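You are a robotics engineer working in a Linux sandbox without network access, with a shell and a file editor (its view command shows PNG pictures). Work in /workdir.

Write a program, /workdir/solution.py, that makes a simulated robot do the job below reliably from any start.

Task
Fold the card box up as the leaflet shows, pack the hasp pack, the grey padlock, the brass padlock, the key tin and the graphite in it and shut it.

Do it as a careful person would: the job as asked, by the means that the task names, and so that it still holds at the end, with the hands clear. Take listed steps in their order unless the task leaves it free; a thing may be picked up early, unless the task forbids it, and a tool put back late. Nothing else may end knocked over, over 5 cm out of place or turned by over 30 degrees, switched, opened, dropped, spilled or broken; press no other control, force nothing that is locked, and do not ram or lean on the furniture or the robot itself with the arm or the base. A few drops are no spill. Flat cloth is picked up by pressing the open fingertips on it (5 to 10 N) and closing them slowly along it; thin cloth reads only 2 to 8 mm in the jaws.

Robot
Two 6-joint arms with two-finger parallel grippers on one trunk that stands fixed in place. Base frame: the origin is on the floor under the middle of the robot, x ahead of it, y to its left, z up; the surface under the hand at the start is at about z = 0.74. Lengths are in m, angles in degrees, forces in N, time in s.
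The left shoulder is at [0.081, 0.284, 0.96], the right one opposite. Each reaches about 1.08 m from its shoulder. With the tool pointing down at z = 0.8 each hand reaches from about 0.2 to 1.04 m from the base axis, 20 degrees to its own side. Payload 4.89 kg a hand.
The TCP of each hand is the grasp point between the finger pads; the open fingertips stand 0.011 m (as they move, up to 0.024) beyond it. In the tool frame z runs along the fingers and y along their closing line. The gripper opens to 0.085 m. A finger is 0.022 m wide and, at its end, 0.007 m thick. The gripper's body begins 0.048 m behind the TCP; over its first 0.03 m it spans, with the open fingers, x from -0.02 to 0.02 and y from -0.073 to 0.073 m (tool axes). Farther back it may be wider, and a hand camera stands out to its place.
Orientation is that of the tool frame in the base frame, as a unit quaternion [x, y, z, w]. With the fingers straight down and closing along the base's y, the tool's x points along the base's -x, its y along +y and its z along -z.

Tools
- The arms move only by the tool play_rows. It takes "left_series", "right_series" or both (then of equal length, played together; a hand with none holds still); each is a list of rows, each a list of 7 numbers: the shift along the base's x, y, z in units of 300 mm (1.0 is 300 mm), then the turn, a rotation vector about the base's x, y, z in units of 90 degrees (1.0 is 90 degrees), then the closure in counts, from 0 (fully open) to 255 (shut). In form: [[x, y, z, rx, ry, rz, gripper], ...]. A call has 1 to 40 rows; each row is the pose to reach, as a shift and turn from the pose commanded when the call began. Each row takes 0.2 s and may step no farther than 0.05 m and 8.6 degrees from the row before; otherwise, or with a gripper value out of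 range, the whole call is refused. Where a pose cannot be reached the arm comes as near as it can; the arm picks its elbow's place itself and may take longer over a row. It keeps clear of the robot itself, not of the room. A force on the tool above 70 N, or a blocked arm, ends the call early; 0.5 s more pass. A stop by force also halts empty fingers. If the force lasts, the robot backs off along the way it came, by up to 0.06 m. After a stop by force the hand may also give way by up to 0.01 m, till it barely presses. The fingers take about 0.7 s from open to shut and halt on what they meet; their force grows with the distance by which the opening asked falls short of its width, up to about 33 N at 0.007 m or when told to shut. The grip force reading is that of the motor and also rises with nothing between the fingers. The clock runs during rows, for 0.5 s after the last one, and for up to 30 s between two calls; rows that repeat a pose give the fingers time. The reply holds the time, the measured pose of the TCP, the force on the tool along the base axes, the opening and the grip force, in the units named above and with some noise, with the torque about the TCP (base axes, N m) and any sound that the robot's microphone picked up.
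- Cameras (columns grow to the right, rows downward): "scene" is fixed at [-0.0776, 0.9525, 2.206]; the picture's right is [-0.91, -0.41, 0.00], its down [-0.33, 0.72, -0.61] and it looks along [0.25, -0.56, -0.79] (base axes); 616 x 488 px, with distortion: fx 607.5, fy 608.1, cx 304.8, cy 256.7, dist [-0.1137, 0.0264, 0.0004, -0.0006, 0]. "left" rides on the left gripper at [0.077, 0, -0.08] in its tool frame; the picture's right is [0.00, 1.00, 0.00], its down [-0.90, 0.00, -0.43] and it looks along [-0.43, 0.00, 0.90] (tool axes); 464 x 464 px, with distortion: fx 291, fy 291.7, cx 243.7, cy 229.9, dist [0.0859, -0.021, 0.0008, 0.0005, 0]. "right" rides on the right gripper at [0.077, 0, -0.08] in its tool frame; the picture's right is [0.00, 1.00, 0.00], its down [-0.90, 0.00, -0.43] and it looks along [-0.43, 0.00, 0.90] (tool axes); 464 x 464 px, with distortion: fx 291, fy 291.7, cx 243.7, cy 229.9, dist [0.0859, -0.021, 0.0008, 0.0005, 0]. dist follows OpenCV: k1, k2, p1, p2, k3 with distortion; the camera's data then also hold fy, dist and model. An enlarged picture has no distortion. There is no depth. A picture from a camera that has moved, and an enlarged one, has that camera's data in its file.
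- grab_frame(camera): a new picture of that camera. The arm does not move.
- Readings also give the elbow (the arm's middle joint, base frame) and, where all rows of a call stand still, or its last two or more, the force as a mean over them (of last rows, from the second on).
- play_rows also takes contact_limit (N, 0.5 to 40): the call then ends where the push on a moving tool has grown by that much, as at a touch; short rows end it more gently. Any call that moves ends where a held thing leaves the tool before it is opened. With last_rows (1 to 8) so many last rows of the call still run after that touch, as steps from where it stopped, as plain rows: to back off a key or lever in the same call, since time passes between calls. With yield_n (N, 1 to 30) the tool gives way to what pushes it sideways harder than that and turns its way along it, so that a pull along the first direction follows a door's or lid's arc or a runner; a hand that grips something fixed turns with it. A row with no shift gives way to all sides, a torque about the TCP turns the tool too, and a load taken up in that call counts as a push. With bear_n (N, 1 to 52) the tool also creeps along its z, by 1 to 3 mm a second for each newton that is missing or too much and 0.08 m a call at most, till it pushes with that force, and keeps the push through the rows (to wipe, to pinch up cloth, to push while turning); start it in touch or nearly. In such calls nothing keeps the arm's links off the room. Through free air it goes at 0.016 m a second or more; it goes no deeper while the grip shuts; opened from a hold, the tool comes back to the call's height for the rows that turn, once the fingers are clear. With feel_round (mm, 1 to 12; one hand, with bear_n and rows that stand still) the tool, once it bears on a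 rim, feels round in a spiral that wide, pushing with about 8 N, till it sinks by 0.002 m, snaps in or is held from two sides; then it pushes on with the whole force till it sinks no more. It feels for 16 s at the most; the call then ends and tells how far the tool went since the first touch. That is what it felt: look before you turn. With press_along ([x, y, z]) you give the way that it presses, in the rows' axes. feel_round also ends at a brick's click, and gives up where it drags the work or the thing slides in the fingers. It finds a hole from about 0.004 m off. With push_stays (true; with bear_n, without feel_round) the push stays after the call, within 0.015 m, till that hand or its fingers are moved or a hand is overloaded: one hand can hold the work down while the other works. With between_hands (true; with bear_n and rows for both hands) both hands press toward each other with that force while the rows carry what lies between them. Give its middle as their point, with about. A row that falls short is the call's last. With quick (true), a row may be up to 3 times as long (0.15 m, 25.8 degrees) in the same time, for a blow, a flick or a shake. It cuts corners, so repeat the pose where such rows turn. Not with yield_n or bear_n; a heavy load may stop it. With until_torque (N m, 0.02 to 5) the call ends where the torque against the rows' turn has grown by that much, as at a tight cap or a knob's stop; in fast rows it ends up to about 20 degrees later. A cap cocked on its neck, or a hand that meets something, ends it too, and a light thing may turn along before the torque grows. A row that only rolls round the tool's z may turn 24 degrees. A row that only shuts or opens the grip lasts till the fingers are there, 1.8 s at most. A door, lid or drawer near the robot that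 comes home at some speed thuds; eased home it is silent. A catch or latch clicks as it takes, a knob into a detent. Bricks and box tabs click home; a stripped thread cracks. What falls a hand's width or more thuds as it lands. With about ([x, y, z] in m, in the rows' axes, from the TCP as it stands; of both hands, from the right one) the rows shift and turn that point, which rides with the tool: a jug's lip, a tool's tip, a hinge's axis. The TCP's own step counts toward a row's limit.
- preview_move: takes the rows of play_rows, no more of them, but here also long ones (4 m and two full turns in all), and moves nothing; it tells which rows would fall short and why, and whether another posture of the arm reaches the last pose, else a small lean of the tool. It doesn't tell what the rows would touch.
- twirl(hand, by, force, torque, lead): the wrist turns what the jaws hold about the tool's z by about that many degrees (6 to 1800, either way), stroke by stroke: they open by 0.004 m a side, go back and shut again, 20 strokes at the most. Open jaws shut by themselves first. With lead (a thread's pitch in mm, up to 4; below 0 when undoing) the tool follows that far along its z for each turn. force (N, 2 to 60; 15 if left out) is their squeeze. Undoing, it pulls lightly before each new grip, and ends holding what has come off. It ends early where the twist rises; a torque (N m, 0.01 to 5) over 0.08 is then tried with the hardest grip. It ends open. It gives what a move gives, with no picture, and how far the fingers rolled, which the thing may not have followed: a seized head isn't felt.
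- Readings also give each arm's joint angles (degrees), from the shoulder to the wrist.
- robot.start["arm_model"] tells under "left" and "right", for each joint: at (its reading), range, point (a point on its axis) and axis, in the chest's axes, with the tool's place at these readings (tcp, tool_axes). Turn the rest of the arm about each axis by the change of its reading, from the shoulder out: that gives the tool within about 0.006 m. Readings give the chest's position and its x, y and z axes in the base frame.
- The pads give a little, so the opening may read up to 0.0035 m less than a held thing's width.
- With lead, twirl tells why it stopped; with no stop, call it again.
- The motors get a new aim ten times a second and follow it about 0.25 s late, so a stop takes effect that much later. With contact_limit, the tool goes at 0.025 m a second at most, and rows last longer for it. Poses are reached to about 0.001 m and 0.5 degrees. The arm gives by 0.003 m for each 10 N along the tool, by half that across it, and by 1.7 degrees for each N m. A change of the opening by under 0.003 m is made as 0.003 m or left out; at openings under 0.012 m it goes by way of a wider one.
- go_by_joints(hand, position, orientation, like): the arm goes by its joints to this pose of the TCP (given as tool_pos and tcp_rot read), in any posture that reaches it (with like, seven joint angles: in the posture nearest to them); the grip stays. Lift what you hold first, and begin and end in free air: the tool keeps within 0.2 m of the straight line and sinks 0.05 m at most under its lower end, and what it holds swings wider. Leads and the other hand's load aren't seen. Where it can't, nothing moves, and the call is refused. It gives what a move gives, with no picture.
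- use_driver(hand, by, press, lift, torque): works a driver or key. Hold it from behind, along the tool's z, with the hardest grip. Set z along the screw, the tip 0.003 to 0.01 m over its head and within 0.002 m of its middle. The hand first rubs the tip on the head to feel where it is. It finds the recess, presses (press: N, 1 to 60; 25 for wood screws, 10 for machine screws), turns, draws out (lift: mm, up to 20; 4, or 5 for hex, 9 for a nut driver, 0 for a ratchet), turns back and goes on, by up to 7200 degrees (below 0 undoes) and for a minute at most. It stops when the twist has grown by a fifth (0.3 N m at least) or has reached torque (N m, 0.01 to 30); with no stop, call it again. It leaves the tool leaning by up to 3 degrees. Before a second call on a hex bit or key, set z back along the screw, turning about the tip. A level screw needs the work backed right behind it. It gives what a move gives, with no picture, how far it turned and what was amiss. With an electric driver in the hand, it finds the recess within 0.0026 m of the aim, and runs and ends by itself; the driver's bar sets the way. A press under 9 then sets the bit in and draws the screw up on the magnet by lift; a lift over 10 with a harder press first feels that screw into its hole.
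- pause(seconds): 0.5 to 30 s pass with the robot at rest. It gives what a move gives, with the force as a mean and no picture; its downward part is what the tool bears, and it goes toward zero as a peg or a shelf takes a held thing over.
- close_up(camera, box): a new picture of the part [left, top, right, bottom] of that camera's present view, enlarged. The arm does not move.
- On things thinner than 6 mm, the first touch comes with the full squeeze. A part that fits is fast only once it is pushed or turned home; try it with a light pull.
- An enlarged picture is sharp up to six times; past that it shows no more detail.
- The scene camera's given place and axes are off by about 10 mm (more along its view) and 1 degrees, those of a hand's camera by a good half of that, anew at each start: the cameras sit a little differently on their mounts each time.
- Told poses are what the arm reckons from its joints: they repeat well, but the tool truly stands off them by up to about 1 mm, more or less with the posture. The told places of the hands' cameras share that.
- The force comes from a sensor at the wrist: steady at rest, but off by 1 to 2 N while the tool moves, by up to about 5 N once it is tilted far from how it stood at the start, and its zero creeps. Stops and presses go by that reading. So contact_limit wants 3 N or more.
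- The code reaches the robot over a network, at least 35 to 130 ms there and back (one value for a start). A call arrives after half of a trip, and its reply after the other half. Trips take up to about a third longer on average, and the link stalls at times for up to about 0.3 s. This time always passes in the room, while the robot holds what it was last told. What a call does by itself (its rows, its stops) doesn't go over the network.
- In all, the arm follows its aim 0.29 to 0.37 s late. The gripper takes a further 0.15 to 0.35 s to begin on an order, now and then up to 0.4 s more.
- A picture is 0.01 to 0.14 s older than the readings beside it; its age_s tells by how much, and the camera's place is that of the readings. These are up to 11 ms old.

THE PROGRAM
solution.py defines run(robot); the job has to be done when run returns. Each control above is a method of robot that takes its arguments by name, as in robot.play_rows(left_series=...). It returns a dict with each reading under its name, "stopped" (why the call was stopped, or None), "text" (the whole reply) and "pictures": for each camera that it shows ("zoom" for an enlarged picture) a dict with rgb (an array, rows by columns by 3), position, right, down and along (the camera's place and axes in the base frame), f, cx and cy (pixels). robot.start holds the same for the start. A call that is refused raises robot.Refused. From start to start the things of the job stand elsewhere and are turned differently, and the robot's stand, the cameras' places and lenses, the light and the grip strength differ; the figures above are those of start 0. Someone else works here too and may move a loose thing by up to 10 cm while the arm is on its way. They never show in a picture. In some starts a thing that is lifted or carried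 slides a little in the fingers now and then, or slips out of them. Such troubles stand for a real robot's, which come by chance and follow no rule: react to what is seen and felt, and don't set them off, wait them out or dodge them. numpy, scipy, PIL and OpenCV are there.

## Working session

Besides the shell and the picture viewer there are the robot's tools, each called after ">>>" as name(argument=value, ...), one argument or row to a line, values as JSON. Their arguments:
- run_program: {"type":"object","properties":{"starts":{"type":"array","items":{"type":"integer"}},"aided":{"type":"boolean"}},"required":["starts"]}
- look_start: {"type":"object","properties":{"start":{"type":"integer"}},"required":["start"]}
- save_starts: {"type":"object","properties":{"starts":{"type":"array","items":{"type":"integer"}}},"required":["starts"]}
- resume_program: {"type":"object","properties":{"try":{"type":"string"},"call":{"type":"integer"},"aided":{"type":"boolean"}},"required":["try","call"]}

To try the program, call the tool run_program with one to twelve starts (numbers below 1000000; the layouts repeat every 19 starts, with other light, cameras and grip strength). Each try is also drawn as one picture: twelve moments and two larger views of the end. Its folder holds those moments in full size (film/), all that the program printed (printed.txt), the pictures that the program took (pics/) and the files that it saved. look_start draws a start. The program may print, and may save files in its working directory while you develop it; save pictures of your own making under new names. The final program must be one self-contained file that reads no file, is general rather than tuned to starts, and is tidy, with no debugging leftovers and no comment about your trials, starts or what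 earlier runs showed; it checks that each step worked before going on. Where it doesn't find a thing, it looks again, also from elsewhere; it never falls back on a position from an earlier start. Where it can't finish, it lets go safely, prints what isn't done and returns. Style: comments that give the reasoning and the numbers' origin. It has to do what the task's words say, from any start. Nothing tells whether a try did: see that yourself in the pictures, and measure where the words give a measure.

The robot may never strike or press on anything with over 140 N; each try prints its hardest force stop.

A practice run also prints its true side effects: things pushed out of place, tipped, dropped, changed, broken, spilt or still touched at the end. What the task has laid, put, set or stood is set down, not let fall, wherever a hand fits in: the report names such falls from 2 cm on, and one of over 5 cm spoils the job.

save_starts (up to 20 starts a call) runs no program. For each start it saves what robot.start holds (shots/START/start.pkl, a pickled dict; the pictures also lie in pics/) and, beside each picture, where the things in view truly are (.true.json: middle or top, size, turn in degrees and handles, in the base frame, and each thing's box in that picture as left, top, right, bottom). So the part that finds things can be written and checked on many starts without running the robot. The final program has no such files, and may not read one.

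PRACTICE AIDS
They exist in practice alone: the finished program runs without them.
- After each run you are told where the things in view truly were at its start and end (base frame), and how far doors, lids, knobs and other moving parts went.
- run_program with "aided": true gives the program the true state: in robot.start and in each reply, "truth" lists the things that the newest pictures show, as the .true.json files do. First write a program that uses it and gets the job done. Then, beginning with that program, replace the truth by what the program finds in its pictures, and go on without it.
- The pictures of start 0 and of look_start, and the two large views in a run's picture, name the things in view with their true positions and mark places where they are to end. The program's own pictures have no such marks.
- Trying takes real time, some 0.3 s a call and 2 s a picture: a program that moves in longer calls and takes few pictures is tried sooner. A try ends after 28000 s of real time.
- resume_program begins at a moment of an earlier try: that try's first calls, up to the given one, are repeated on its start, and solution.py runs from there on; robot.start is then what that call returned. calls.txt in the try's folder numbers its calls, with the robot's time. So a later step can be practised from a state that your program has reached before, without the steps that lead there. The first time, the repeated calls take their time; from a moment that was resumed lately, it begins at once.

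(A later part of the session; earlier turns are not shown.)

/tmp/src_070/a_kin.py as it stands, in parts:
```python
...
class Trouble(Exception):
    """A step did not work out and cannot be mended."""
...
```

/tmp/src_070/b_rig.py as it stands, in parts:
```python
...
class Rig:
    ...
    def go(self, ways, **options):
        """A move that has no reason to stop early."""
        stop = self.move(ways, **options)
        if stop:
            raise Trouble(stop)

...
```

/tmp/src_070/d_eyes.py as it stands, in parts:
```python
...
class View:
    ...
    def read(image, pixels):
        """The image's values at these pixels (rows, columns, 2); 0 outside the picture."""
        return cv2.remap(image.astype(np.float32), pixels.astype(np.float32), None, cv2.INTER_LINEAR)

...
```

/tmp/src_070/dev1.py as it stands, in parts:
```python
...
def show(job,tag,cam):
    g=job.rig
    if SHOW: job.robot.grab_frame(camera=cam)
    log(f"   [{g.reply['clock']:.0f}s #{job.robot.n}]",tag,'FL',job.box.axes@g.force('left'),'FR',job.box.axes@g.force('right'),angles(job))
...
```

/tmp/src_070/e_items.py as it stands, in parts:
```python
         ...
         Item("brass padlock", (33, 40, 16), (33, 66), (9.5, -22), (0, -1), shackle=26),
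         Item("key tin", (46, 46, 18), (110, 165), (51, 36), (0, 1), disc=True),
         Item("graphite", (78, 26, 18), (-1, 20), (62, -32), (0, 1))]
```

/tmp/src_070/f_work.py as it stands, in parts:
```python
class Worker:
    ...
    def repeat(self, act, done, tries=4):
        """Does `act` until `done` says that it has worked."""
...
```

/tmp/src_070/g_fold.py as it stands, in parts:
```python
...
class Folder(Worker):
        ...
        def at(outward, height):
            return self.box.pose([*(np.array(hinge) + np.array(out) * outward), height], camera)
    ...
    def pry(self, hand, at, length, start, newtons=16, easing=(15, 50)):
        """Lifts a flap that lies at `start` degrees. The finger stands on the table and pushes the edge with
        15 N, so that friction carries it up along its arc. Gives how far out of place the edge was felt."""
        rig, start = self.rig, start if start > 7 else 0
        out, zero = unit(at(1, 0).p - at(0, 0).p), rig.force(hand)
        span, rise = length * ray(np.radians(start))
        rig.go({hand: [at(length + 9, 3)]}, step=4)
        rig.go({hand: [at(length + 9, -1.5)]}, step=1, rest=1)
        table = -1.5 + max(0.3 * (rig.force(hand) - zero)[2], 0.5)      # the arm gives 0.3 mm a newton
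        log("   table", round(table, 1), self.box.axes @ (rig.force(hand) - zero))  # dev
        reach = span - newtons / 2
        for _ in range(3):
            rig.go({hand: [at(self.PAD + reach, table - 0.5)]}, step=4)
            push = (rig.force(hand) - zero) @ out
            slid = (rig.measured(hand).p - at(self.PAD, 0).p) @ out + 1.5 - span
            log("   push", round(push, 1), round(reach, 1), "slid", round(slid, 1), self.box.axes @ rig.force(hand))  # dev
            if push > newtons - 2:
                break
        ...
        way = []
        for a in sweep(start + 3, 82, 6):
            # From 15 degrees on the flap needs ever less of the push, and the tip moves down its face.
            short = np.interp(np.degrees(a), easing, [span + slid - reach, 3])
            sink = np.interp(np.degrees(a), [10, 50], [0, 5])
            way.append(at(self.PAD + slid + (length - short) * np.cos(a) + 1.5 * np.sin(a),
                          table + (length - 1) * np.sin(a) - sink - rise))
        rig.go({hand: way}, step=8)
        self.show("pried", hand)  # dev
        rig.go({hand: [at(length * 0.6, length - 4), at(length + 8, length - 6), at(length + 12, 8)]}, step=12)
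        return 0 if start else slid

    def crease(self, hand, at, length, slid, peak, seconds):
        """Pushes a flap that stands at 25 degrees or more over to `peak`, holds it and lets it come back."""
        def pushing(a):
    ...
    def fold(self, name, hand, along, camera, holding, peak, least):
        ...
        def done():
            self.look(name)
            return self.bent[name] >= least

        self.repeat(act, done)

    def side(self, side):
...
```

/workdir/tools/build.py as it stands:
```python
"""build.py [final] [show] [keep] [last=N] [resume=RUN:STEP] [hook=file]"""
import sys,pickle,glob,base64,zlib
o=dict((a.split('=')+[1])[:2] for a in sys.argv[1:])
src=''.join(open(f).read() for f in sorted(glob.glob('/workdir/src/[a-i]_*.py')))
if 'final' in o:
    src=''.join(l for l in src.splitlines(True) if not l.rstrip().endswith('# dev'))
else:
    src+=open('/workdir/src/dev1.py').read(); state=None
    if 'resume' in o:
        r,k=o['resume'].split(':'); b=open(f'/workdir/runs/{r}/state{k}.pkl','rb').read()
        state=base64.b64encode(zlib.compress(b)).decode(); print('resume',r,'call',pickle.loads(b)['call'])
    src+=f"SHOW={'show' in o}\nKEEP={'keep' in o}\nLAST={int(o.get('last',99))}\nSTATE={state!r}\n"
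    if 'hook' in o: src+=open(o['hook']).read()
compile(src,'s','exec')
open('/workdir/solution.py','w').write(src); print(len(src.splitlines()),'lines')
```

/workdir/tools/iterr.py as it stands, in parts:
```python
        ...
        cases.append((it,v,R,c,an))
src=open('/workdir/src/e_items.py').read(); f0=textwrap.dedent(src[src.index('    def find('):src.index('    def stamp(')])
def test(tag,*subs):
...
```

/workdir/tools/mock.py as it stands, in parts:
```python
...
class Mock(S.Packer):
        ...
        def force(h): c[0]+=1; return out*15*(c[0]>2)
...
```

>>> resume_program(
  try="070_start696",
  call=47,
  aided=true,
)

```text
start 696: the program ran to its end; ended at 124 s after 29 calls; force stops 0; side effects: none; picture: runs/076_start696/film.png
truly, at the start (base frame, m): card box middle [0.408, -0.21, 0.741], turned 158.0 degrees; hasp pack middle [0.555, 0.17, 0.76], turned -180.0 degrees; card box inside top [0.407, -0.212, 0.743], turned 158.0 degrees; grey padlock middle [0.477, 0.255, 0.76], turned -180.0 degrees; brass padlock middle [0.565, 0.258, 0.759], turned -180.0 degrees; key tin middle [0.452, 0.136, 0.76], turned -180.0 degrees; graphite middle [0.548, 0.1, 0.76], turned -180.0 degrees; card box left front ear middle [0.567, -0.15, 0.741], turned to -0.0 degrees (shut 90.0, open 0.0); box leaflet middle [0.769, -0.163, 0.873], turned -92.0 degrees; card box wall top middle [0.46, -0.079, 0.741], turned to -0.0 degrees (shut 90.0, open 0.0); card box front wall middle [0.45, -0.105, 0.741], turned to -0.0 degrees (shut 90.0, open 0.0); card box inner wall middle [0.47, -0.053, 0.741], turned to -0.0 degrees (shut 90.0, open 0.0); card box left side middle [0.525, -0.257, 0.741], turned to 0.0 degrees (shut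 90.0, open 0.0); shed set board middle [0.517, 0.182, 0.745], turned -180.0 degrees; card box right front ear middle [0.333, -0.057, 0.741], turned to -0.0 degrees (shut 90.0, open 0.0); card box left back ear middle [0.483, -0.362, 0.741], turned to 0.0 degrees (shut 90.0, open 0.0)
truly, at the end (base frame, m): card box middle [0.406, -0.207, 0.742], turned 158.0 degrees; hasp pack middle [0.555, 0.17, 0.76], turned -180.0 degrees; card box inside top [0.405, -0.209, 0.743], turned 158.0 degrees; grey padlock middle [0.477, 0.255, 0.76], turned -180.0 degrees; key tin middle [0.452, 0.136, 0.76], turned -180.0 degrees; graphite middle [0.548, 0.1, 0.76], turned -180.0 degrees; card box left side middle [0.518, -0.251, 0.756], turned to 37.1 degrees (shut 90.0, open 0.0); card box front wall middle [0.448, -0.101, 0.742], turned to -0.0 degrees (shut 90.0, open 0.0); card box left back ear middle [0.477, -0.357, 0.756], turned to -0.0 degrees (shut 90.0, open 0.0); card box wall top middle [0.458, -0.075, 0.742], turned to -0.0 degrees (shut 90.0, open 0.0); card box right front ear middle [0.331, -0.054, 0.742], turned to 0.0 degrees (shut 90.0, open 0.0); card box inner wall middle [0.468, -0.05, 0.742], turned to -0.0 degrees (shut 90.0, open 0.0); card box right side middle [0.288, -0.161, 0.742], turned to 0.0 degrees (shut 90.0, open 0.0); card box left front ear middle [0.561, -0.145, 0.756], turned to -0.0 degrees (shut 90.0, open 0.0); box leaflet middle [0.769, -0.163, 0.873], turned -92.0 degrees; card box back wall middle [0.364, -0.313, 0.742], turned to -0.0 degrees (shut 90.0, open 0.0)
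truly, parts that move: card box left front ear turns from 90 (shut) to 0 (open) degrees: -0 at the start, -0 to -0 on the way, -0 at the end; card box wall top turns from 90 (shut) to 0 (open) degrees: -0 at the start, -0 to -0 on the way, -0 at the end; card box front wall turns from 90 (shut) to 0 (open) degrees: -0 at the start, -0 to -0 on the way, -0 at the end; card box inner wall turns from 90 (shut) to 0 (open) degrees: -0 at the start, -0 to -0 on the way, -0 at the end; card box left side turns from 90 (shut) to 0 (open) degrees: 0 at the start, 0 to 72.6 on the way, 37.1 at the end; card box right front ear turns from 90 (shut) to 0 (open) degrees: -0 at the start, -0 to -0 on the way, 0 at the end; card box left back ear turns from 90 (shut) to 0 (open) degrees: 0 at the start, 0 to 0 on the way, -0 at the end; card box right side turns from 90 (shut) to 0 (open) degrees: 0 at the start, 0 to 0 on the way, 0 at the end
```

```bash
cd /workdir && cut -c1-240 runs/076_start696/log.txt | head -16
```

```text
== 1 fold the sides up #17 94s real 2
   [94s #18] tip [119.6 -35.8  41.8] L [-36.8  50.1   4.8] gap 58.1 arms 91 ML [0.41, 0.6, -0.18]  FL [-7.2  1.6 44.4] FR [12.3 -3.8 19.9] ls=73
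   [96s #20] tip [121.4 -35.9  41.1] L [-36.8  50.1   4.8] gap 58.1 arms 95 ML [0.4, 0.57, -0.2] None FL [-7.6  1.8 44.4] FR [ 9.7 -5.8 16.3] ls=70
   [97s #22] tip [123.1 -35.9  40.3] L [-36.8  50.1   4.8] gap 58.1 arms 96 ML [0.41, 0.57, -0.18] None FL [-7.6  1.8 44.6] FR [ 7.6 -5.7 12.2] ls=68
   [98s #24] tip [124.9 -35.8  39.8] L [-36.8  50.1   4.8] gap 58.1 arms 98 ML [0.41, 0.58, -0.16] None FL [-7.5  1.9 44.8] FR [ 6.9 -4.2  9.2] ls=66
   [99s #26] tip [126.9 -35.9  38.8] L [-36.7  50.1   4.8] gap 58.1 arms 100 ML [0.39, 0.59, -0.17] None FL [-7.5  2.1 44.4] FR [ 4.9 -3.   3.9] ls=63
   [100s #28] tip [131.5 -35.9  36.4] L [-36.7  50.1   4.8] gap 58.3 arms 104 ML [0.41, 0.57, -0.17] None FL [-7.8  2.  44.9] FR [ 2.5 -3.9  0.6] ls=57
   [101s #30] tip [137.2 -34.5  36.8] L [-36.5  50.2   4.8] gap 58.3 arms 107 ML [0.4, 0.55, -0.1] None FL [-6.8  1.6 43.5] FR [ 2.  -0.5 -0.3] ls=54
   [102s #32] tip [142.1 -34.3  35.4] L [-36.5  50.2   4.8] gap 58.1 arms 108 ML [0.4, 0.58, -0.08] None FL [-6.8  1.3 44. ] FR [-0.1  0.4  0.1] ls=37
   [103s #34] tip [147.5 -34.9  35. ] L [-36.6  50.2   4.8] gap 58.1 arms 111 ML [0.41, 0.6, -0.07] None FL [-7.1  1.1 44.4] FR [0.1 0.4 0.3] 
   [104s #36] tip [153.1 -33.9  34.7] L [-36.5  50.2   4.8] gap 58.1 arms 114 ML [0.41, 0.59, -0.08] None FL [-7.   1.7 44.5] FR [-0.4  0.2  0.1] 
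   [105s #38] tip [155.  -34.   17.1] L [-36.5  50.2   4.8] gap 58.1 arms 113 ML [0.42, 0.59, -0.07] None FL [-6.8  1.6 44. ] FR [0.1 0.3 0.2] 
   [107s #40] tip [156.8 -34.1  -0.8] L [-36.5  50.2   4.8] gap 58.1 arms 113 ML [0.39, 0.59, -0.05] None FL [-6.7  1.5 44.1] FR [-0.2  0.6  2.1] 
FAILED Traceback (most recent call last):
  File "solution.py", line 1932, in run
    HOOK(job,k)
```

```bash
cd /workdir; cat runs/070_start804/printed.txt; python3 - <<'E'
L=[l.split() for l in open('/workdir/runs/070_start804/calls.txt')]
s=''
for l in L[255:345]: s+=(f" [{l[0]}g]" if l[3]=='grab_frame' else f" {l[0]}:{float(l[1]):.0f}")
print(s)
E
ls runs/070_start804/pics/*.png | sed 's/.*\///' | tail -62 | tr '\n' ' '
```

```text
Starting the step again: the grey padlock was not gripped
The box is folded, packed and shut.
 256:564 257:565 258:566 259:568 260:569 261:574 262:580 263:584 264:585 265:586 266:588 267:589 268:594 [269g] [270g] 271:596 272:599 [273g] [274g] 275:602 [276g] 277:604 278:605 279:608 280:610 281:613 [282g] [283g] 284:615 285:618 286:620 287:622 288:623 [289g] 290:626 [291g] 292:628 293:629 294:632 295:634 296:636 297:637 298:639 299:640 300:642 301:643 302:645 303:646 304:648 305:649 306:653 [307g] 308:656 [309g] [310g] 311:660 [312g] 313:662 314:663 315:666 316:668 317:672 [318g] [319g] 320:674 321:677 322:679 323:681 324:682 [325g] 326:685 [327g] 328:687 329:688 330:691 331:693 332:698 333:700 [334g] [335g] 336:702 337:705 338:708 339:709 340:711 [341g] 342:715 [343g] 344:717 345:718
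160_left.png 161_right.png 164_left.png 165_right.png 179_left.png 180_right.png 195_left.png 196_right.png 198_left.png 199_right.png 217_left.png 218_right.png 220_left.png 221_right.png 237_left.png 238_right.png 240_left.png 241_right.png 259_left.png 260_right.png 262_left.png 263_right.png 271_left.png 272_right.png 274_left.png 275_right.png 293_left.png 294_right.png 296_left.png 297_right.png 313_left.png 314_right.png 317_left.png 318_left.png 320_left.png 326_left.png 327_right.png 334_left.png 336_left.png 353_left.png 355_left.png 356_left.png 358_left.png 364_left.png 365_right.png 372_left.png 374_left.png 381_left.png 382_right.png 388_left.png 390_left.png 397_left.png 398_right.png 404_left.png 406_left.png 412_left.png 413_right.png 420_left.png 422_left.png 423_right.png 441_left.png 442_right.png 
```

```bash
cd /workdir && python3 - <<'E'
from PIL import Image
d='runs/070_start804/pics/'
ps=['320_left.png','336_left.png','353_left.png','355_left.png','356_left.png','358_left.png']
out=Image.new('RGB',(470*3,470*2))
for k,p in enumerate(ps): out.paste(Image.open(d+p).convert('RGB'),(470*(k%3),470*(k//3)))
out.save('v/o.png')
E
```

```text
(no output)
```

View /workdir/v/o.png

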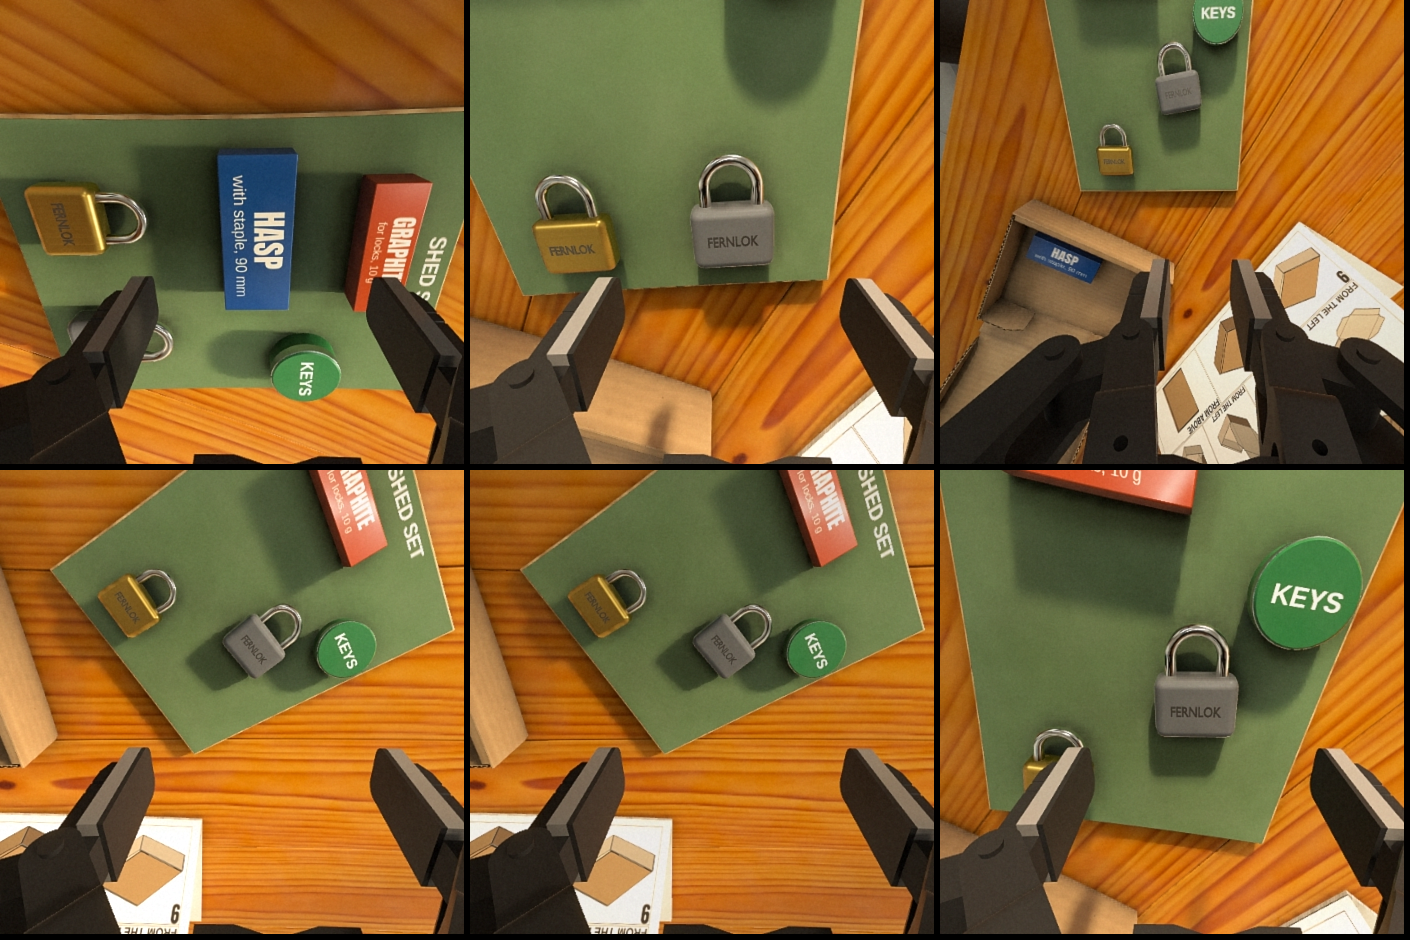

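```bash
cd /workdir && python3 - <<'E'
import re
def sub(f,a,b):
    s=open(f).read(); assert s.count(a)==1,(f,a,s.count(a)); open(f,'w').write(s.replace(a,b))
g='src/g_fold.py'
sub(g,'''        rig.go({hand: [at(length + 9, -1.5)]}, step=1, rest=1)
        table = -1.5 + max(0.3 * (rig.force(hand) - zero)[2], 0.5)      # the arm gives 0.3 mm a newton
''','''        # The edge is only 3 mm high and the arm may be 1 mm off, so the table's height is felt.
        for depth in (-1.5, -2.5):
            rig.go({hand: [at(length + 9, depth)]}, step=1, rest=1)
            borne = (rig.force(hand) - zero)[2]
            if borne > 1.7:
                break
        table = depth + max(0.3 * borne, 0.5)       # the arm gives 0.3 mm a newton
''')
sub(g,'''        self.show("pried", hand)  # dev
        rig.go({hand: [at(length * 0.6, length - 4), at(length + 8, length - 6), at(length + 12, 8)]}, step=12)
''','''        self.show("pried", hand)  # dev
        # A crease resists with 0.15 N m or more, which is 3 N at the edge of a flap that is still on the finger.
        if np.linalg.norm(rig.force(hand) - zero) < 2:
            raise Trouble("the flap slipped off the finger")
        rig.go({hand: [at(length * 0.6, length - 4), at(length + 8, length - 6), at(length + 12, 8)]}, step=8)
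''')
sub(g,'''            return self.bent[name] >= least

        self.repeat(act, done)
''','''            return self.bent[name] >= least

        self.repeat(act, done, 6)
''')
sub('src/e_items.py','(51, 36), (0, 1), disc=True','(51, 40), (0, 1), disc=True')
E
cat tools/mock.py | head -70
```

```text
import sys,time,traceback; sys.path.insert(0,'/workdir/tools')
from off import *
from scipy.spatial.transform import Rotation as Ro
S=load(); G=S.Rig.move.__globals__
LINES=[]
G['log']=lambda *a: LINES.append(' '.join(map(str,a))); G['SHOW']=False; G['lid_angle']=lambda *a:92
G['print']=lambda *a: LINES.append('PRINT '+' '.join(map(str,a[1:]))+' @'+'>'.join(f.name for f in traceback.extract_tb(sys.exc_info()[2])[1:]))
class Fake:
    def __init__(s,st):
        s.start=start(st)[0]; s.r={k:v for k,v in s.start.items() if k!='pictures'}; s.r['stopped']=None; s.r['text']=''; s.n=0; s.truth={}
        chest=np.array(s.start['chest position'])*1000
        s.arms={h:S.Arm(s.start['arm_model'][h],chest) for h in S.HANDS}; s.minR={h:999 for h in S.HANDS}; s.pics=0
    def play_rows(s,**k):
        s.n+=1; s.r=dict(s.r)
        for h in S.HANDS:
            rows=k.get(h+'_series')
            if not rows: continue
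            assert 1<=len(rows)<=40
            p0=np.array(s.r[h+'_tool_pos'])*1000; R0=Ro.from_quat(s.r[h+'_tcp_rot']).as_matrix(); q=np.radians(s.r[h+'_joint angles'])[S.Arm.USED]
            last=np.zeros(6)
            for r in rows:
                r=np.array(r); assert np.linalg.norm(r[:3]-last[:3])*300<=50,'long row'
                assert (Ro.from_rotvec(r[3:6]*np.pi/2)*Ro.from_rotvec(last[3:]*np.pi/2).inv()).magnitude()<=np.radians(8.6),'turn'
                last=r[:6]; p=p0+r[:3]*300; R=S.turn(r[3:6]*np.pi/2)@R0; q=s.arms[h].solve(p,R,q)
                if p[2]+R[2,2]*S.tip_reach(85*(1-r[6]/255))<750: s.minR[h]=min(s.minR[h],np.linalg.norm(p[:2]-s.arms[h].points[0,:2]))
            j=np.zeros(7); j[S.Arm.USED]=np.degrees(q)
            s.r.update({h+"_tool_pos":p/1000,h+"_tcp_rot":Ro.from_matrix(R).as_quat(),h+"_joint angles":j,h+"_finger_gap":max(.0093,.085*(1-r[6]/255)),h+'_contact_force':[0,0,45 if 'bear_n' in k else 0],h+'_gripper_force':20})
            n=len(rows)
        s.r['clock']+=.2*n+.6; s.r['heard']='click, click'
        return s.r
    def pause(s,seconds): s.r['clock']+=seconds; return s.r
class Mock(S.Packer):
    def snap(s,h): s.robot.pics+=1
    def survey(s):
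        B,R,M=cached(S,s.st); s.overview(0); s.box=B; s.front,s.back=S.HANDS[::-1] if B.mirrored else S.HANDS
        s.rig.obstacles.append(lambda b:(R.from_leaflet(b[:,:3])-b[:,3]).min()); s.room=R
        for away,hh,side,tilt in ((230,410,1,0),(110,410,-1,20),(170,200,-1,20)):
            try: s.views_from({h:s.eye(B.point((0,-77+e*away,0)),hh,B.vector((0,e*side,0)),tilt) for h,e in ((s.front,1),(s.back,-1))},290)
            except S.Trouble as e: LINES.append('PRINT survey %s %s'%(away,e))
        s.views_from(s.look_poses(),285)
    def look(s,*l):
        s.views_from(s.look_poses())
        for n in l if s.acted else ():
            if 'side' in n: s.bent[n]=86
            if 'wing' in n: s.bent[n]=93
    acted=True
    def stand_clear(s): raise RuntimeError('retry')
    def make_out(s,v,l=()): return True
    def in_place(s): s.robot.pics+=2; return True
    def pry(s,hand,at,length,*a):
        out=S.unit(at(1,0).p-at(0,0).p); f=s.rig.force; c=[0]
        def force(h): c[0]+=1; return out*15*(c[0]>2)
        s.rig.force=force; super().pry(hand,at,length,*a); s.rig.force=f; return 0
    def spot(s,item,view,near,reach,least=0):
        if np.linalg.norm(s.box.local(s.ground(near))[:2])<110:
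            s.seen[item.name]=s.place_for(item); LINES.append('place %s'%(s.box.local(s.seen[item.name][0])[:2]-item.place).round()); return True
        t=s.d[item.name]; a=np.radians(t['yaw']+(90 if item.shackle else 0))
        s.seen[item.name]=np.array([*(np.array(t['centre'][:2])*1000-S.ray(a)*item.shackle/2),751]),a; return True
    def holds(s,n=0): return True
def one(st):
    j=Mock(Fake(st)); j.st=st; j.d=survey(st)[1]; t0=time.time(); out=[]
    for name,step in j.steps():
        LINES.clear()
        try: step()
        except Exception as e: out.append(f'  {name}: FAIL '+(str(e) if isinstance(e,S.Trouble) else '' if isinstance(e,RuntimeError) else traceback.format_exc()[-600:])); bad=1
        else: bad=0
        rooms=[int(l.split()[-1]) for l in LINES if '!! room' in l]
        if rooms: out.append(f'  {name}: room {min(rooms)}')
        out+=['  '+name+': '+l for l in dict.fromkeys(LINES) if l.startswith('PRINT')]
        if 'v' in sys.argv: out+=[name[:22]+l for l in dict.fromkeys(LINES) if 'goal' in l or 'place [' in l or 'raised 8' in l or 'raised 7' in l][:5]
```

```bash
cd /workdir && python3 tools/build.py >/dev/null && (OMP_NUM_THREADS=1 timeout 560 python3 tools/mock.py 2>&1 | cut -c1-160 | tail -40)
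```

```text
1 clock 656 calls 268 pics 84 cpu 7 minR {'left': 574, 'right': 344}
0 clock 708 calls 285 pics 96 cpu 10 minR {'left': 508, 'right': 319}
2 clock 661 calls 267 pics 84 cpu 8 minR {'left': 563, 'right': 360}
3 clock 656 calls 265 pics 84 cpu 8 minR {'left': 563, 'right': 360}
4 clock 658 calls 268 pics 84 cpu 8 minR {'left': 574, 'right': 344}
5 clock 687 calls 281 pics 92 cpu 9 minR {'left': 594, 'right': 363}
6 clock 677 calls 277 pics 90 cpu 9 minR {'left': 629, 'right': 337} 
  find the blank: PRINT survey 170 no free way was found for the arms
7 clock 660 calls 268 pics 84 cpu 8 minR {'left': 563, 'right': 360}
8 clock 663 calls 272 pics 88 cpu 9 minR {'left': 608, 'right': 367}
9 clock 660 calls 268 pics 84 cpu 8 minR {'left': 574, 'right': 344}
11 clock 676 calls 273 pics 88 cpu 9 minR {'left': 541, 'right': 360}
10 clock 733 calls 299 pics 104 cpu 12 minR {'left': 575, 'right': 346}
13 clock 656 calls 267 pics 84 cpu 7 minR {'left': 563, 'right': 360}
12 clock 688 calls 281 pics 92 cpu 9 minR {'left': 563, 'right': 351}
15 clock 671 calls 274 pics 88 cpu 9 minR {'left': 591, 'right': 372}
14 clock 697 calls 280 pics 92 cpu 11 minR {'left': 523, 'right': 349}
17 clock 656 calls 267 pics 84 cpu 7 minR {'left': 580, 'right': 353}
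16 clock 716 calls 293 pics 100 cpu 11 minR {'left': 563, 'right': 333}
18 clock 665 calls 272 pics 88 cpu 8 minR {'left': 613, 'right': 343}
```

```bash
cd /workdir && python3 tools/build.py final && cp solution.py /tmp/final_077.py && rm -rf /tmp/src_077 && cp -r src /tmp/src_077 && diff /tmp/final_070.py solution.py; grep -nE '\blog\(|# dev|truth|open\(|self\.show|compare' solution.py; python3 -m pyflakes solution.py 2>&1 | head
```

```text
1831 lines
783c783
<          Item("key tin", (46, 46, 18), (110, 165), (51, 36), (0, 1), disc=True),
---
>          Item("key tin", (46, 46, 18), (110, 165), (51, 40), (0, 1), disc=True),
1124,1125c1124,1130
<         rig.go({hand: [at(length + 9, -1.5)]}, step=1, rest=1)
<         table = -1.5 + max(0.3 * (rig.force(hand) - zero)[2], 0.5)      # the arm gives 0.3 mm a newton
---
>         # The edge is only 3 mm high and the arm may be 1 mm off, so the table's height is felt.
>         for depth in (-1.5, -2.5):
>             rig.go({hand: [at(length + 9, depth)]}, step=1, rest=1)
>             borne = (rig.force(hand) - zero)[2]
>             if borne > 1.7:
>                 break
>         table = depth + max(0.3 * borne, 0.5)       # the arm gives 0.3 mm a newton
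1144c1149,1152
<         rig.go({hand: [at(length * 0.6, length - 4), at(length + 8, length - 6), at(length + 12, 8)]}, step=12)
---
>         # A crease resists with 0.15 N m or more, which is 3 N at the edge of a flap that is still on the finger.
>         if np.linalg.norm(rig.force(hand) - zero) < 2:
>             raise Trouble("the flap slipped off the finger")
>         rig.go({hand: [at(length * 0.6, length - 4), at(length + 8, length - 6), at(length + 12, 8)]}, step=8)
1182c1190
<         self.repeat(act, done)
---
>         self.repeat(act, done, 6)
463:        shade = np.log(self.read(self.rgb[..., 1], pixels) + 8)
630:        shade = np.log(view.read(view.rgb[..., 1], pixels) + 8)
python3.13: No module named pyflakes
```

>>> run_program(
  starts=[837,857,877,897,920,944,968,979,1004,1024,1038,1059],
)

```text
start 837: the program ran to its end; ended at 815 s after 404 calls; force stops 0; side effects: none; picture: runs/077_start837/film.png
truly, at the start (base frame, m): card box middle [0.457, -0.227, 0.741], turned 176.0 degrees; hasp pack middle [0.599, 0.169, 0.76], turned -113.0 degrees; card box inside top [0.457, -0.229, 0.743], turned 176.0 degrees; grey padlock middle [0.489, 0.131, 0.76], turned -113.0 degrees; brass padlock middle [0.522, 0.213, 0.759], turned -113.0 degrees; key tin middle [0.588, 0.061, 0.76], turned -113.0 degrees; graphite middle [0.66, 0.133, 0.76], turned -113.0 degrees; box leaflet middle [0.779, -0.274, 0.873], turned -92.0 degrees; card box left side middle [0.583, -0.235, 0.741], turned to 0.0 degrees (shut 90.0, open 0.0); card box left back ear middle [0.576, -0.348, 0.741], turned to 0.0 degrees (shut 90.0, open 0.0); card box left front ear middle [0.59, -0.121, 0.741], turned to -0.0 degrees (shut 90.0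, open 0.0); shed set board middle [0.572, 0.138, 0.745], turned -113.0 degrees; card box back wall middle [0.45, -0.341, 0.741], turned to -0.0 degrees (shut 90.0, open 0.0); card box front wall middle [0.464, -0.114, 0.741], turned to -0.0 degrees (shut 90.0, open 0.0); card box left lid wing middle [0.559, -0.46, 0.741], turned to 0.0 degrees (shut 90.0, open 0.0); card box wall top middle [0.466, -0.086, 0.741], turned to -0.0 degrees (shut 90.0, open 0.0)
truly, at the end (base frame, m): card box inside top [0.495, -0.164, 0.743], turned -180.0 degrees; card box wall top middle [0.494, -0.076, 0.79], turned to 91.6 degrees (shut 90.0, open 0.0); card box back wall middle [0.495, -0.251, 0.766], turned to 90.0 degrees (shut 90.0, open 0.0); card box front wall middle [0.494, -0.072, 0.766], turned to 89.4 degrees (shut 90.0, open 0.0); card box lid middle [0.495, -0.167, 0.787], turned to 92.3 degrees (shut 90.0, open 0.0); card box inner wall middle [0.494, -0.08, 0.766], turned to 87.6 degrees (shut 90.0, open 0.0); card box lid flap middle [0.494, -0.083, 0.764], turned to 87.9 degrees (shut 90.0, open 0.0); card box left lid wing middle [0.591, -0.164, 0.768], turned to 93.3 degrees (shut 90.0, open 0.0); card box left side middle [0.596, -0.161, 0.766], turned to 89.4 degrees (shut 90.0, open 0.0); box leaflet middle [0.779, -0.274, 0.873], turned -92.0 degrees; card box right lid wing middle [0.399, -0.165, 0.768], turned to 94.2 degrees (shut 90.0, open 0.0); shed set board middle [0.572, 0.138, 0.745], turned -113.0 degrees; card box right side middle [0.393, -0.162, 0.766], turned to 89.4 degrees (shut 90.0, open 0.0)
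truly, parts that move: card box left side turns from 90 (shut) to 0 (open) degrees: 0 at the start, 0 to 146.5 on the way, 89.4 at the end; card box left back ear turns from 90 (shut) to 0 (open) degrees: 0 at the start, -27.9 to 154.3 on the way, 89.6 at the end; card box left front ear turns from 90 (shut) to 0 (open) degrees: -0 at the start, -27.9 to 153.6 on the way, 89.6 at the end; card box back wall turns from 90 (shut) to 0 (open) degrees: -0 at the start, -1 to 90.5 on the way, 90 at the end; card box front wall turns from 90 (shut) to 0 (open) degrees: -0 at the start, -0 to 90.6 on the way, 89.4 at the end; card box left lid wing turns from 90 (shut) to 0 (open) degrees: 0 at the start, 0 to 156.4 on the way, 93.3 at the end; card box wall top turns from 90 (shut) to 0 (open) degrees: -0 at the start, -0 to 94.9 on the way, 91.6 at the end; card box lid turns from 90 (shut) to 0 (open) degrees: 0 at the start, -4.9 to 92.3 on the way, 92.3 at the end
The box is folded, packed and shut.

start 857: the program ran to its end; ended at 786 s after 373 calls; force stops 0; side effects: none; picture: runs/077_start857/film.png
truly, at the start (base frame, m): card box middle [0.448, -0.11, 0.741], turned -151.0 degrees; hasp pack middle [0.643, 0.223, 0.76], turned -151.0 degrees; card box inside top [0.449, -0.112, 0.743], turned -151.0 degrees; grey padlock middle [0.534, 0.261, 0.76], turned -151.0 degrees; brass padlock middle [0.61, 0.304, 0.759], turned -151.0 degrees; key tin middle [0.568, 0.144, 0.76], turned -151.0 degrees; graphite middle [0.669, 0.157, 0.76], turned -151.0 degrees; card box left back ear middle [0.613, -0.148, 0.741], turned to 0.0 degrees (shut 90.0, open 0.0); card box back wall middle [0.503, -0.21, 0.741], turned to -0.0 degrees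 (shut 90.0, open 0.0); card box left side middle [0.558, -0.049, 0.741], turned to 0.0 degrees (shut 90.0, open 0.0); card box left lid wing middle [0.659, -0.251, 0.741], turned to 0.0 degrees (shut 90.0, open 0.0); card box lid middle [0.556, -0.305, 0.741], turned to 0.0 degrees (shut 90.0, open 0.0); box leaflet middle [0.803, -0.197, 0.873], turned -86.0 degrees; card box right back ear middle [0.393, -0.271, 0.741], turned to 0.0 degrees (shut 90.0, open 0.0); card box front wall middle [0.392, -0.011, 0.741], turned to -0.0 degrees (shut 90.0, open 0.0); card box left front ear middle [0.502, 0.051, 0.741], turned to -0.0 degrees (shut 90.0, open 0.0)
truly, at the end (base frame, m): card box inside top [0.508, -0.161, 0.743], turned -179.0 degrees; card box wall top middle [0.506, -0.073, 0.79], turned to 91.8 degrees (shut 90.0, open 0.0); card box back wall middle [0.51, -0.248, 0.766], turned to 90.0 degrees (shut 90.0, open 0.0); card box front wall middle [0.506, -0.069, 0.766], turned to 89.4 degrees (shut 90.0, open 0.0); card box lid middle [0.508, -0.164, 0.787], turned to 92.3 degrees (shut 90.0, open 0.0); card box inner wall middle [0.507, -0.077, 0.766], turned to 87.3 degrees (shut 90.0, open 0.0); card box lid flap middle [0.507, -0.08, 0.764], turned to 87.9 degrees (shut 90.0, open 0.0); card box left lid wing middle [0.604, -0.16, 0.768], turned to 94.5 degrees (shut 90.0, open 0.0); card box left side middle [0.61, -0.157, 0.766], turned to 89.4 degrees (shut 90.0, open 0.0); box leaflet middle [0.803, -0.197, 0.873], turned -86.0 degrees; card box right lid wing middle [0.412, -0.163, 0.768], turned to 93.8 degrees (shut 90.0, open 0.0); card box right side middle [0.406, -0.161, 0.766], turned to 89.4 degrees (shut 90.0, open 0.0); shed set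 board middle [0.604, 0.215, 0.745], turned -152.0 degrees
truly, parts that move: card box left back ear turns from 90 (shut) to 0 (open) degrees: 0 at the start, -26 to 157.1 on the way, 89.6 at the end; card box back wall turns from 90 (shut) to 0 (open) degrees: -0 at the start, -0.6 to 90.5 on the way, 90 at the end; card box left side turns from 90 (shut) to 0 (open) degrees: 0 at the start, 0 to 145.5 on the way, 89.4 at the end; card box left lid wing turns from 90 (shut) to 0 (open) degrees: 0 at the start, 0 to 158.4 on the way, 94.5 at the end; card box lid turns from 90 (shut) to 0 (open) degrees: 0 at the start, -5.2 to 92.3 on the way, 92.3 at the end; card box right back ear turns from 90 (shut) to 0 (open) degrees: 0 at the start, -23.6 to 153.9 on the way, 89.6 at the end; card box front wall turns from 90 (shut) to 0 (open) degrees: -0 at the start, -0 to 90.6 on the way, 89.4 at the end; card box left front ear turns from 90 (shut) to 0 (open) degrees: -0 at the start, -26.1 to 153.7 on the way, 89.6 at the end
Starting the step again: stopped in row 4 (left hand): the held thing left the tool; the commanded pose is now the measured one
The box is folded, packed and shut.

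start 877: the program ran to its end; ended at 799 s after 383 calls; force stops 0; side effects: none; picture: runs/077_start877/film.png
truly, at the start (base frame, m): card box middle [0.444, -0.172, 0.741], turned -156.0 degrees; hasp pack middle [0.656, 0.231, 0.76], turned 124.0 degrees; card box inside top [0.444, -0.173, 0.743], turned -156.0 degrees; grey padlock middle [0.682, 0.344, 0.76], turned 124.0 degrees; brass padlock middle [0.734, 0.272, 0.759], turned 124.0 degrees; key tin middle [0.57, 0.298, 0.76], turned 124.0 degrees; graphite middle [0.593, 0.198, 0.76], turned 124.0 degrees; card box left side middle [0.559, -0.121, 0.741], turned to 0.0 degrees (shut 90.0, open 0.0); card box left front ear middle [0.513, -0.016, 0.741], turned to -0.0 degrees (shut 90.0, open 0.0); card box left back ear middle [0.604, -0.225, 0.741], turned to 0.0 degrees (shut 90.0, open 0.0); box leaflet middle [0.797, -0.159, 0.873], turned -93.0 degrees; card box front wall middle [0.398, -0.067, 0.741], turned to -0.0 degrees (shut 90.0, open 0.0); card box back wall middle [0.489, -0.276, 0.741], turned to -0.0 degrees (shut 90.0, open 0.0); card box wall top middle [0.387, -0.042, 0.741], turned to -0.0 degrees (shut 90.0, open 0.0); card box inner wall middle [0.376, -0.017, 0.741], turned to 0.0 degrees (shut 90.0, open 0.0); card box left lid wing middle [0.64, -0.332, 0.741], turned to 0.0 degrees (shut 90.0, open 0.0)
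truly, at the end (base frame, m): card box inside top [0.51, -0.161, 0.743], turned -180.0 degrees; card box wall top middle [0.509, -0.073, 0.79], turned to 91.3 degrees (shut 90.0, open 0.0); card box back wall middle [0.51, -0.248, 0.766], turned to 90.0 degrees (shut 90.0, open 0.0); card box front wall middle [0.509, -0.07, 0.766], turned to 89.4 degrees (shut 90.0, open 0.0); card box lid middle [0.51, -0.164, 0.787], turned to 92.2 degrees (shut 90.0, open 0.0); card box inner wall middle [0.509, -0.077, 0.766], turned to 87.8 degrees (shut 90.0, open 0.0); card box lid flap middle [0.509, -0.08, 0.764], turned to 87.9 degrees (shut 90.0, open 0.0); card box left lid wing middle [0.605, -0.161, 0.768], turned to 94.4 degrees (shut 90.0, open 0.0); card box left side middle [0.611, -0.158, 0.766], turned to 89.4 degrees (shut 90.0, open 0.0); box leaflet middle [0.797, -0.159, 0.873], turned -93.0 degrees; card box right lid wing middle [0.414, -0.162, 0.768], turned to 94.7 degrees (shut 90.0, open 0.0); card box right side middle [0.408, -0.16, 0.766], turned to 89.4 degrees (shut 90.0, open 0.0); shed set board middle [0.644, 0.269, 0.745], turned 124.0 degrees
truly, parts that move: card box left side turns from 90 (shut) to 0 (open) degrees: 0 at the start, 0 to 145.9 on the way, 89.4 at the end; card box left front ear turns from 90 (shut) to 0 (open) degrees: -0 at the start, -27.2 to 153.5 on the way, 89.6 at the end; card box left back ear turns from 90 (shut) to 0 (open) degrees: 0 at the start, -27.2 to 154.8 on the way, 89.6 at the end; card box front wall turns from 90 (shut) to 0 (open) degrees: -0 at the start, -0 to 90.6 on the way, 89.4 at the end; card box back wall turns from 90 (shut) to 0 (open) degrees: -0 at the start, -0.1 to 90.5 on the way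, 90 at the end; card box wall top turns from 90 (shut) to 0 (open) degrees: -0 at the start, -0 to 94.9 on the way, 91.3 at the end; card box inner wall turns from 90 (shut) to 0 (open) degrees: 0 at the start, 0 to 121.6 on the way, 87.8 at the end; card box left lid wing turns from 90 (shut) to 0 (open) degrees: 0 at the start, 0 to 158.1 on the way, 94.4 at the end
The box is folded, packed and shut.

start 897: the program ran to its end; ended at 737 s after 363 calls; force stops 0; side effects: none; picture: runs/077_start897/film.png
truly, at the start (base frame, m): card box middle [0.46, -0.265, 0.741], turned -170.0 degrees; hasp pack middle [0.65, 0.154, 0.76], turned -131.0 degrees; card box inside top [0.461, -0.267, 0.743], turned -170.0 degrees; grey padlock middle [0.534, 0.152, 0.76], turned -131.0 degrees; brass padlock middle [0.59, 0.219, 0.759], turned -131.0 degrees; key tin middle [0.607, 0.055, 0.76], turned -131.0 degrees; graphite middle [0.697, 0.102, 0.76], turned -131.0 degrees; shed set board middle [0.616, 0.134, 0.745], turned -131.0 degrees; box leaflet middle [0.789, -0.33, 0.873], turned -90.0 degrees; card box left back ear middle [0.603, -0.356, 0.741], turned to 0.0 degrees (shut 90.0, open 0.0); card box left side middle [0.585, -0.244, 0.741], turned to 0.0 degrees (shut 90.0, open 0.0); card box back wall middle [0.479, -0.378, 0.741], turned to -0.0 degrees (shut 90.0, open 0.0); card box left lid wing middle [0.612, -0.468, 0.741], turned to 0.0 degrees (shut 90.0, open 0.0); card box inner wall middle [0.432, -0.099, 0.741], turned to -0.0 degrees (shut 90.0, open 0.0); card box lid middle [0.497, -0.485, 0.741], turned to 0.0 degrees (shut 90.0, open 0.0); card box left front ear middle [0.565, -0.131, 0.741], turned to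 -0.0 degrees (shut 90.0, open 0.0)
truly, at the end (base frame, m): card box inside top [0.498, -0.18, 0.743], turned -180.0 degrees; card box wall top middle [0.497, -0.093, 0.79], turned to 92.2 degrees (shut 90.0, open 0.0); card box back wall middle [0.499, -0.269, 0.766], turned to 88.2 degrees (shut 90.0, open 0.0); card box lid middle [0.498, -0.185, 0.787], turned to 94.1 degrees (shut 90.0, open 0.0); card box front wall middle [0.497, -0.089, 0.766], turned to 89.4 degrees (shut 90.0, open 0.0); card box inner wall middle [0.497, -0.097, 0.766], turned to 87.0 degrees (shut 90.0, open 0.0); card box lid flap middle [0.497, -0.101, 0.764], turned to 85.7 degrees (shut 90.0, open 0.0); card box left lid wing middle [0.594, -0.182, 0.768], turned to 93.7 degrees (shut 90.0, open 0.0); card box left side middle [0.6, -0.178, 0.766], turned to 89.6 degrees (shut 90.0, open 0.0); box leaflet middle [0.789, -0.33, 0.873], turned -90.0 degrees; card box right lid wing middle [0.402, -0.184, 0.768], turned to 92.6 degrees (shut 90.0, open 0.0); card box right side middle [0.396, -0.18, 0.766], turned to 89.6 degrees (shut 90.0, open 0.0); shed set board middle [0.616, 0.134, 0.745], turned -131.0 degrees
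truly, parts that move: card box left back ear turns from 90 (shut) to 0 (open) degrees: 0 at the start, -27.9 to 156.1 on the way, 89.5 at the end; card box left side turns from 90 (shut) to 0 (open) degrees: 0 at the start, 0 to 146.4 on the way, 89.6 at the end; card box back wall turns from 90 (shut) to 0 (open) degrees: -0 at the start, -0.3 to 90.5 on the way, 88.2 at the end; card box left lid wing turns from 90 (shut) to 0 (open) degrees: 0 at the start, 0 to 157.1 on the way, 93.7 at the end; card box inner wall turns from 90 (shut) to 0 (open) degrees: -0 at the start, -0 to 123.3 on the way, 87 at the end; card box lid turns from 90 (shut) to 0 (open) degrees: 0 at the start, -5.2 to 94.1 on the way, 94.1 at the end; card box left front ear turns from 90 (shut) to 0 (open) degrees: -0 at the start, -27.9 to 153.9 on the way, 89.6 at the end; card box front wall turns from 90 (shut) to 0 (open) degrees: -0 at the start, -0 to 90.6 on the way, 89.4 at the end
The box is folded, packed and shut.

start 920: the program ran to its end; ended at 819 s after 403 calls; force stops 0; side effects: none; picture: runs/077_start920/film.png
truly, at the start (base frame, m): card box middle [0.492, -0.162, 0.741], turned 179.0 degrees; hasp pack middle [0.557, 0.122, 0.76], turned 105.0 degrees; card box inside top [0.492, -0.164, 0.743], turned 179.0 degrees; grey padlock middle [0.62, 0.22, 0.76], turned 105.0 degrees; brass padlock middle [0.645, 0.135, 0.759], turned 105.0 degrees; key tin middle [0.499, 0.213, 0.76], turned 105.0 degrees; graphite middle [0.488, 0.112, 0.76], turned 105.0 degrees; card box left back ear middle [0.616, -0.278, 0.741], turned to 0.0 degrees (shut 90.0, open 0.0); card box left side middle [0.619, -0.165, 0.741], turned to 0.0 degrees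 (shut 90.0, open 0.0); card box back wall middle [0.49, -0.276, 0.741], turned to -0.0 degrees (shut 90.0, open 0.0); card box left lid wing middle [0.604, -0.39, 0.741], turned to 0.0 degrees (shut 90.0, open 0.0); card box left front ear middle [0.621, -0.05, 0.741], turned to -0.0 degrees (shut 90.0, open 0.0); card box lid middle [0.488, -0.385, 0.741], turned to 0.0 degrees (shut 90.0, open 0.0); card box front wall middle [0.495, -0.049, 0.741], turned to -0.0 degrees (shut 90.0, open 0.0); card box wall top middle [0.495, -0.021, 0.741], turned to -0.0 degrees (shut 90.0, open 0.0); card box right back ear middle [0.364, -0.273, 0.741], turned to 0.0 degrees (shut 90.0, open 0.0)
truly, at the end (base frame, m): card box middle [0.512, -0.161, 0.741], turned -180.0 degrees; card box inside top [0.512, -0.163, 0.743], turned -180.0 degrees; card box wall top middle [0.512, -0.075, 0.791], turned to 90.3 degrees (shut 90.0, open 0.0); card box back wall middle [0.512, -0.25, 0.766], turned to 90.0 degrees (shut 90.0, open 0.0); card box lid middle [0.512, -0.166, 0.787], turned to 92.2 degrees (shut 90.0, open 0.0); card box front wall middle [0.512, -0.072, 0.766], turned to 89.4 degrees (shut 90.0, open 0.0); card box inner wall middle [0.512, -0.079, 0.766], turned to 88.8 degrees (shut 90.0, open 0.0); card box lid flap middle [0.512, -0.082, 0.764], turned to 88.0 degrees (shut 90.0, open 0.0); card box left lid wing middle [0.608, -0.163, 0.768], turned to 94.2 degrees (shut 90.0, open 0.0); card box left side middle [0.614, -0.161, 0.766], turned to 89.4 degrees (shut 90.0, open 0.0); card box right lid wing middle [0.416, -0.164, 0.768], turned to 93.6 degrees (shut 90.0, open 0.0); card box right side middle [0.41, -0.161, 0.766], turned to 89.4 degrees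 (shut 90.0, open 0.0); shed set board middle [0.559, 0.162, 0.745], turned 105.0 degrees; box leaflet middle [0.919, -0.169, 0.873], turned -108.0 degrees
truly, parts that move: card box left back ear turns from 90 (shut) to 0 (open) degrees: 0 at the start, -26.9 to 157.3 on the way, 89.6 at the end; card box left side turns from 90 (shut) to 0 (open) degrees: 0 at the start, 0 to 145.7 on the way, 89.4 at the end; card box back wall turns from 90 (shut) to 0 (open) degrees: -0 at the start, -0.2 to 90.5 on the way, 90 at the end; card box left lid wing turns from 90 (shut) to 0 (open) degrees: 0 at the start, 0 to 157.8 on the way, 94.2 at the end; card box left front ear turns from 90 (shut) to 0 (open) degrees: -0 at the start, -26.9 to 153.7 on the way, 89.6 at the end; card box lid turns from 90 (shut) to 0 (open) degrees: 0 at the start, -4.1 to 92.2 on the way, 92.2 at the end; card box front wall turns from 90 (shut) to 0 (open) degrees: -0 at the start, -0 to 90.6 on the way, 89.4 at the end; card box wall top turns from 90 (shut) to 0 (open) degrees: -0 at the start, -0 to 94.7 on the way, 90.3 at the end
Starting the step again: stopped in row 6 (left hand): the held thing left the tool; the commanded pose is now the measured one
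The box is folded, packed and shut.

start 944: the program ran to its end; ended at 752 s after 373 calls; force stops 0; side effects: none; picture: runs/077_start944/film.png
truly, at the start (base frame, m): card box middle [0.466, -0.139, 0.741], turned -155.0 degrees; hasp pack middle [0.387, 0.235, 0.76], turned -3.0 degrees; card box inside top [0.466, -0.14, 0.743], turned -155.0 degrees; grey padlock middle [0.46, 0.145, 0.76], turned -3.0 degrees; brass padlock middle [0.372, 0.148, 0.759], turned -3.0 degrees; key tin middle [0.491, 0.262, 0.76], turned -3.0 degrees; graphite middle [0.399, 0.304, 0.76], turned -3.0 degrees; box leaflet middle [0.797, -0.067, 0.873], turned -79.0 degrees; card box left back ear middle [0.628, -0.187, 0.741], turned to 0.0 degrees (shut 90.0, open 0.0); card box left side middle [0.58, -0.085, 0.741], turned to 0.0 degrees (shut 90.0, open 0.0); card box left lid wing middle [0.667, -0.293, 0.741], turned to 0.0 degrees (shut 90.0, open 0.0); card box back wall middle [0.514, -0.241, 0.741], turned to -0.0 degrees (shut 90.0, open 0.0); card box left front ear middle [0.53, 0.019, 0.741], turned to -0.0 degrees (shut 90.0, open 0.0); shed set board middle [0.424, 0.221, 0.745], turned -3.0 degrees; card box lid middle [0.561, -0.34, 0.741], turned to 0.0 degrees (shut 90.0, open 0.0); card box front wall middle [0.417, -0.036, 0.741], turned to -0.0 degrees (shut 90.0, open 0.0)
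truly, at the end (base frame, m): card box inside top [0.512, -0.164, 0.743], turned 179.0 degrees; card box wall top middle [0.515, -0.077, 0.791], turned to 89.2 degrees (shut 90.0, open 0.0); card box back wall middle [0.51, -0.252, 0.766], turned to 90.0 degrees (shut 90.0, open 0.0); card box lid middle [0.512, -0.168, 0.787], turned to 92.3 degrees (shut 90.0, open 0.0); card box front wall middle [0.515, -0.073, 0.766], turned to 89.4 degrees (shut 90.0, open 0.0); card box inner wall middle [0.514, -0.081, 0.767], turned to 90.0 degrees (shut 90.0, open 0.0); card box lid flap middle [0.514, -0.084, 0.764], turned to 87.9 degrees (shut 90.0, open 0.0); card box left lid wing middle [0.608, -0.168, 0.768], turned to 94.6 degrees (shut 90.0, open 0.0); card box left side middle [0.614, -0.165, 0.766], turned to 89.4 degrees (shut 90.0, open 0.0); box leaflet middle [0.797, -0.067, 0.873], turned -79.0 degrees; card box right lid wing middle [0.417, -0.163, 0.768], turned to 94.4 degrees (shut 90.0, open 0.0); card box right side middle [0.411, -0.16, 0.766], turned to 89.4 degrees (shut 90.0, open 0.0); shed set board middle [0.424, 0.221, 0.745], turned -3.0 degrees
truly, parts that move: card box left back ear turns from 90 (shut) to 0 (open) degrees: 0 at the start, -26.6 to 154.6 on the way, 89.6 at the end; card box left side turns from 90 (shut) to 0 (open) degrees: 0 at the start, 0 to 145.7 on the way, 89.4 at the end; card box left lid wing turns from 90 (shut) to 0 (open) degrees: 0 at the start, 0 to 158.4 on the way, 94.6 at the end; card box back wall turns from 90 (shut) to 0 (open) degrees: -0 at the start, -0.9 to 90.5 on the way, 90 at the end; card box left front ear turns from 90 (shut) to 0 (open) degrees: -0 at the start, -26.6 to 152.6 on the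 way, 89.6 at the end; card box lid turns from 90 (shut) to 0 (open) degrees: 0 at the start, -4.8 to 92.3 on the way, 92.3 at the end; card box front wall turns from 90 (shut) to 0 (open) degrees: -0 at the start, -0 to 90.6 on the way, 89.4 at the end; card box lid flap turns from 90 (shut) to 0 (open) degrees: 0 at the start, 0 to 108.3 on the way, 87.9 at the end
The box is folded, packed and shut.

start 968: the program ran to its end; ended at 761 s after 375 calls; force stops 0; side effects: none; picture: runs/077_start968/film.png
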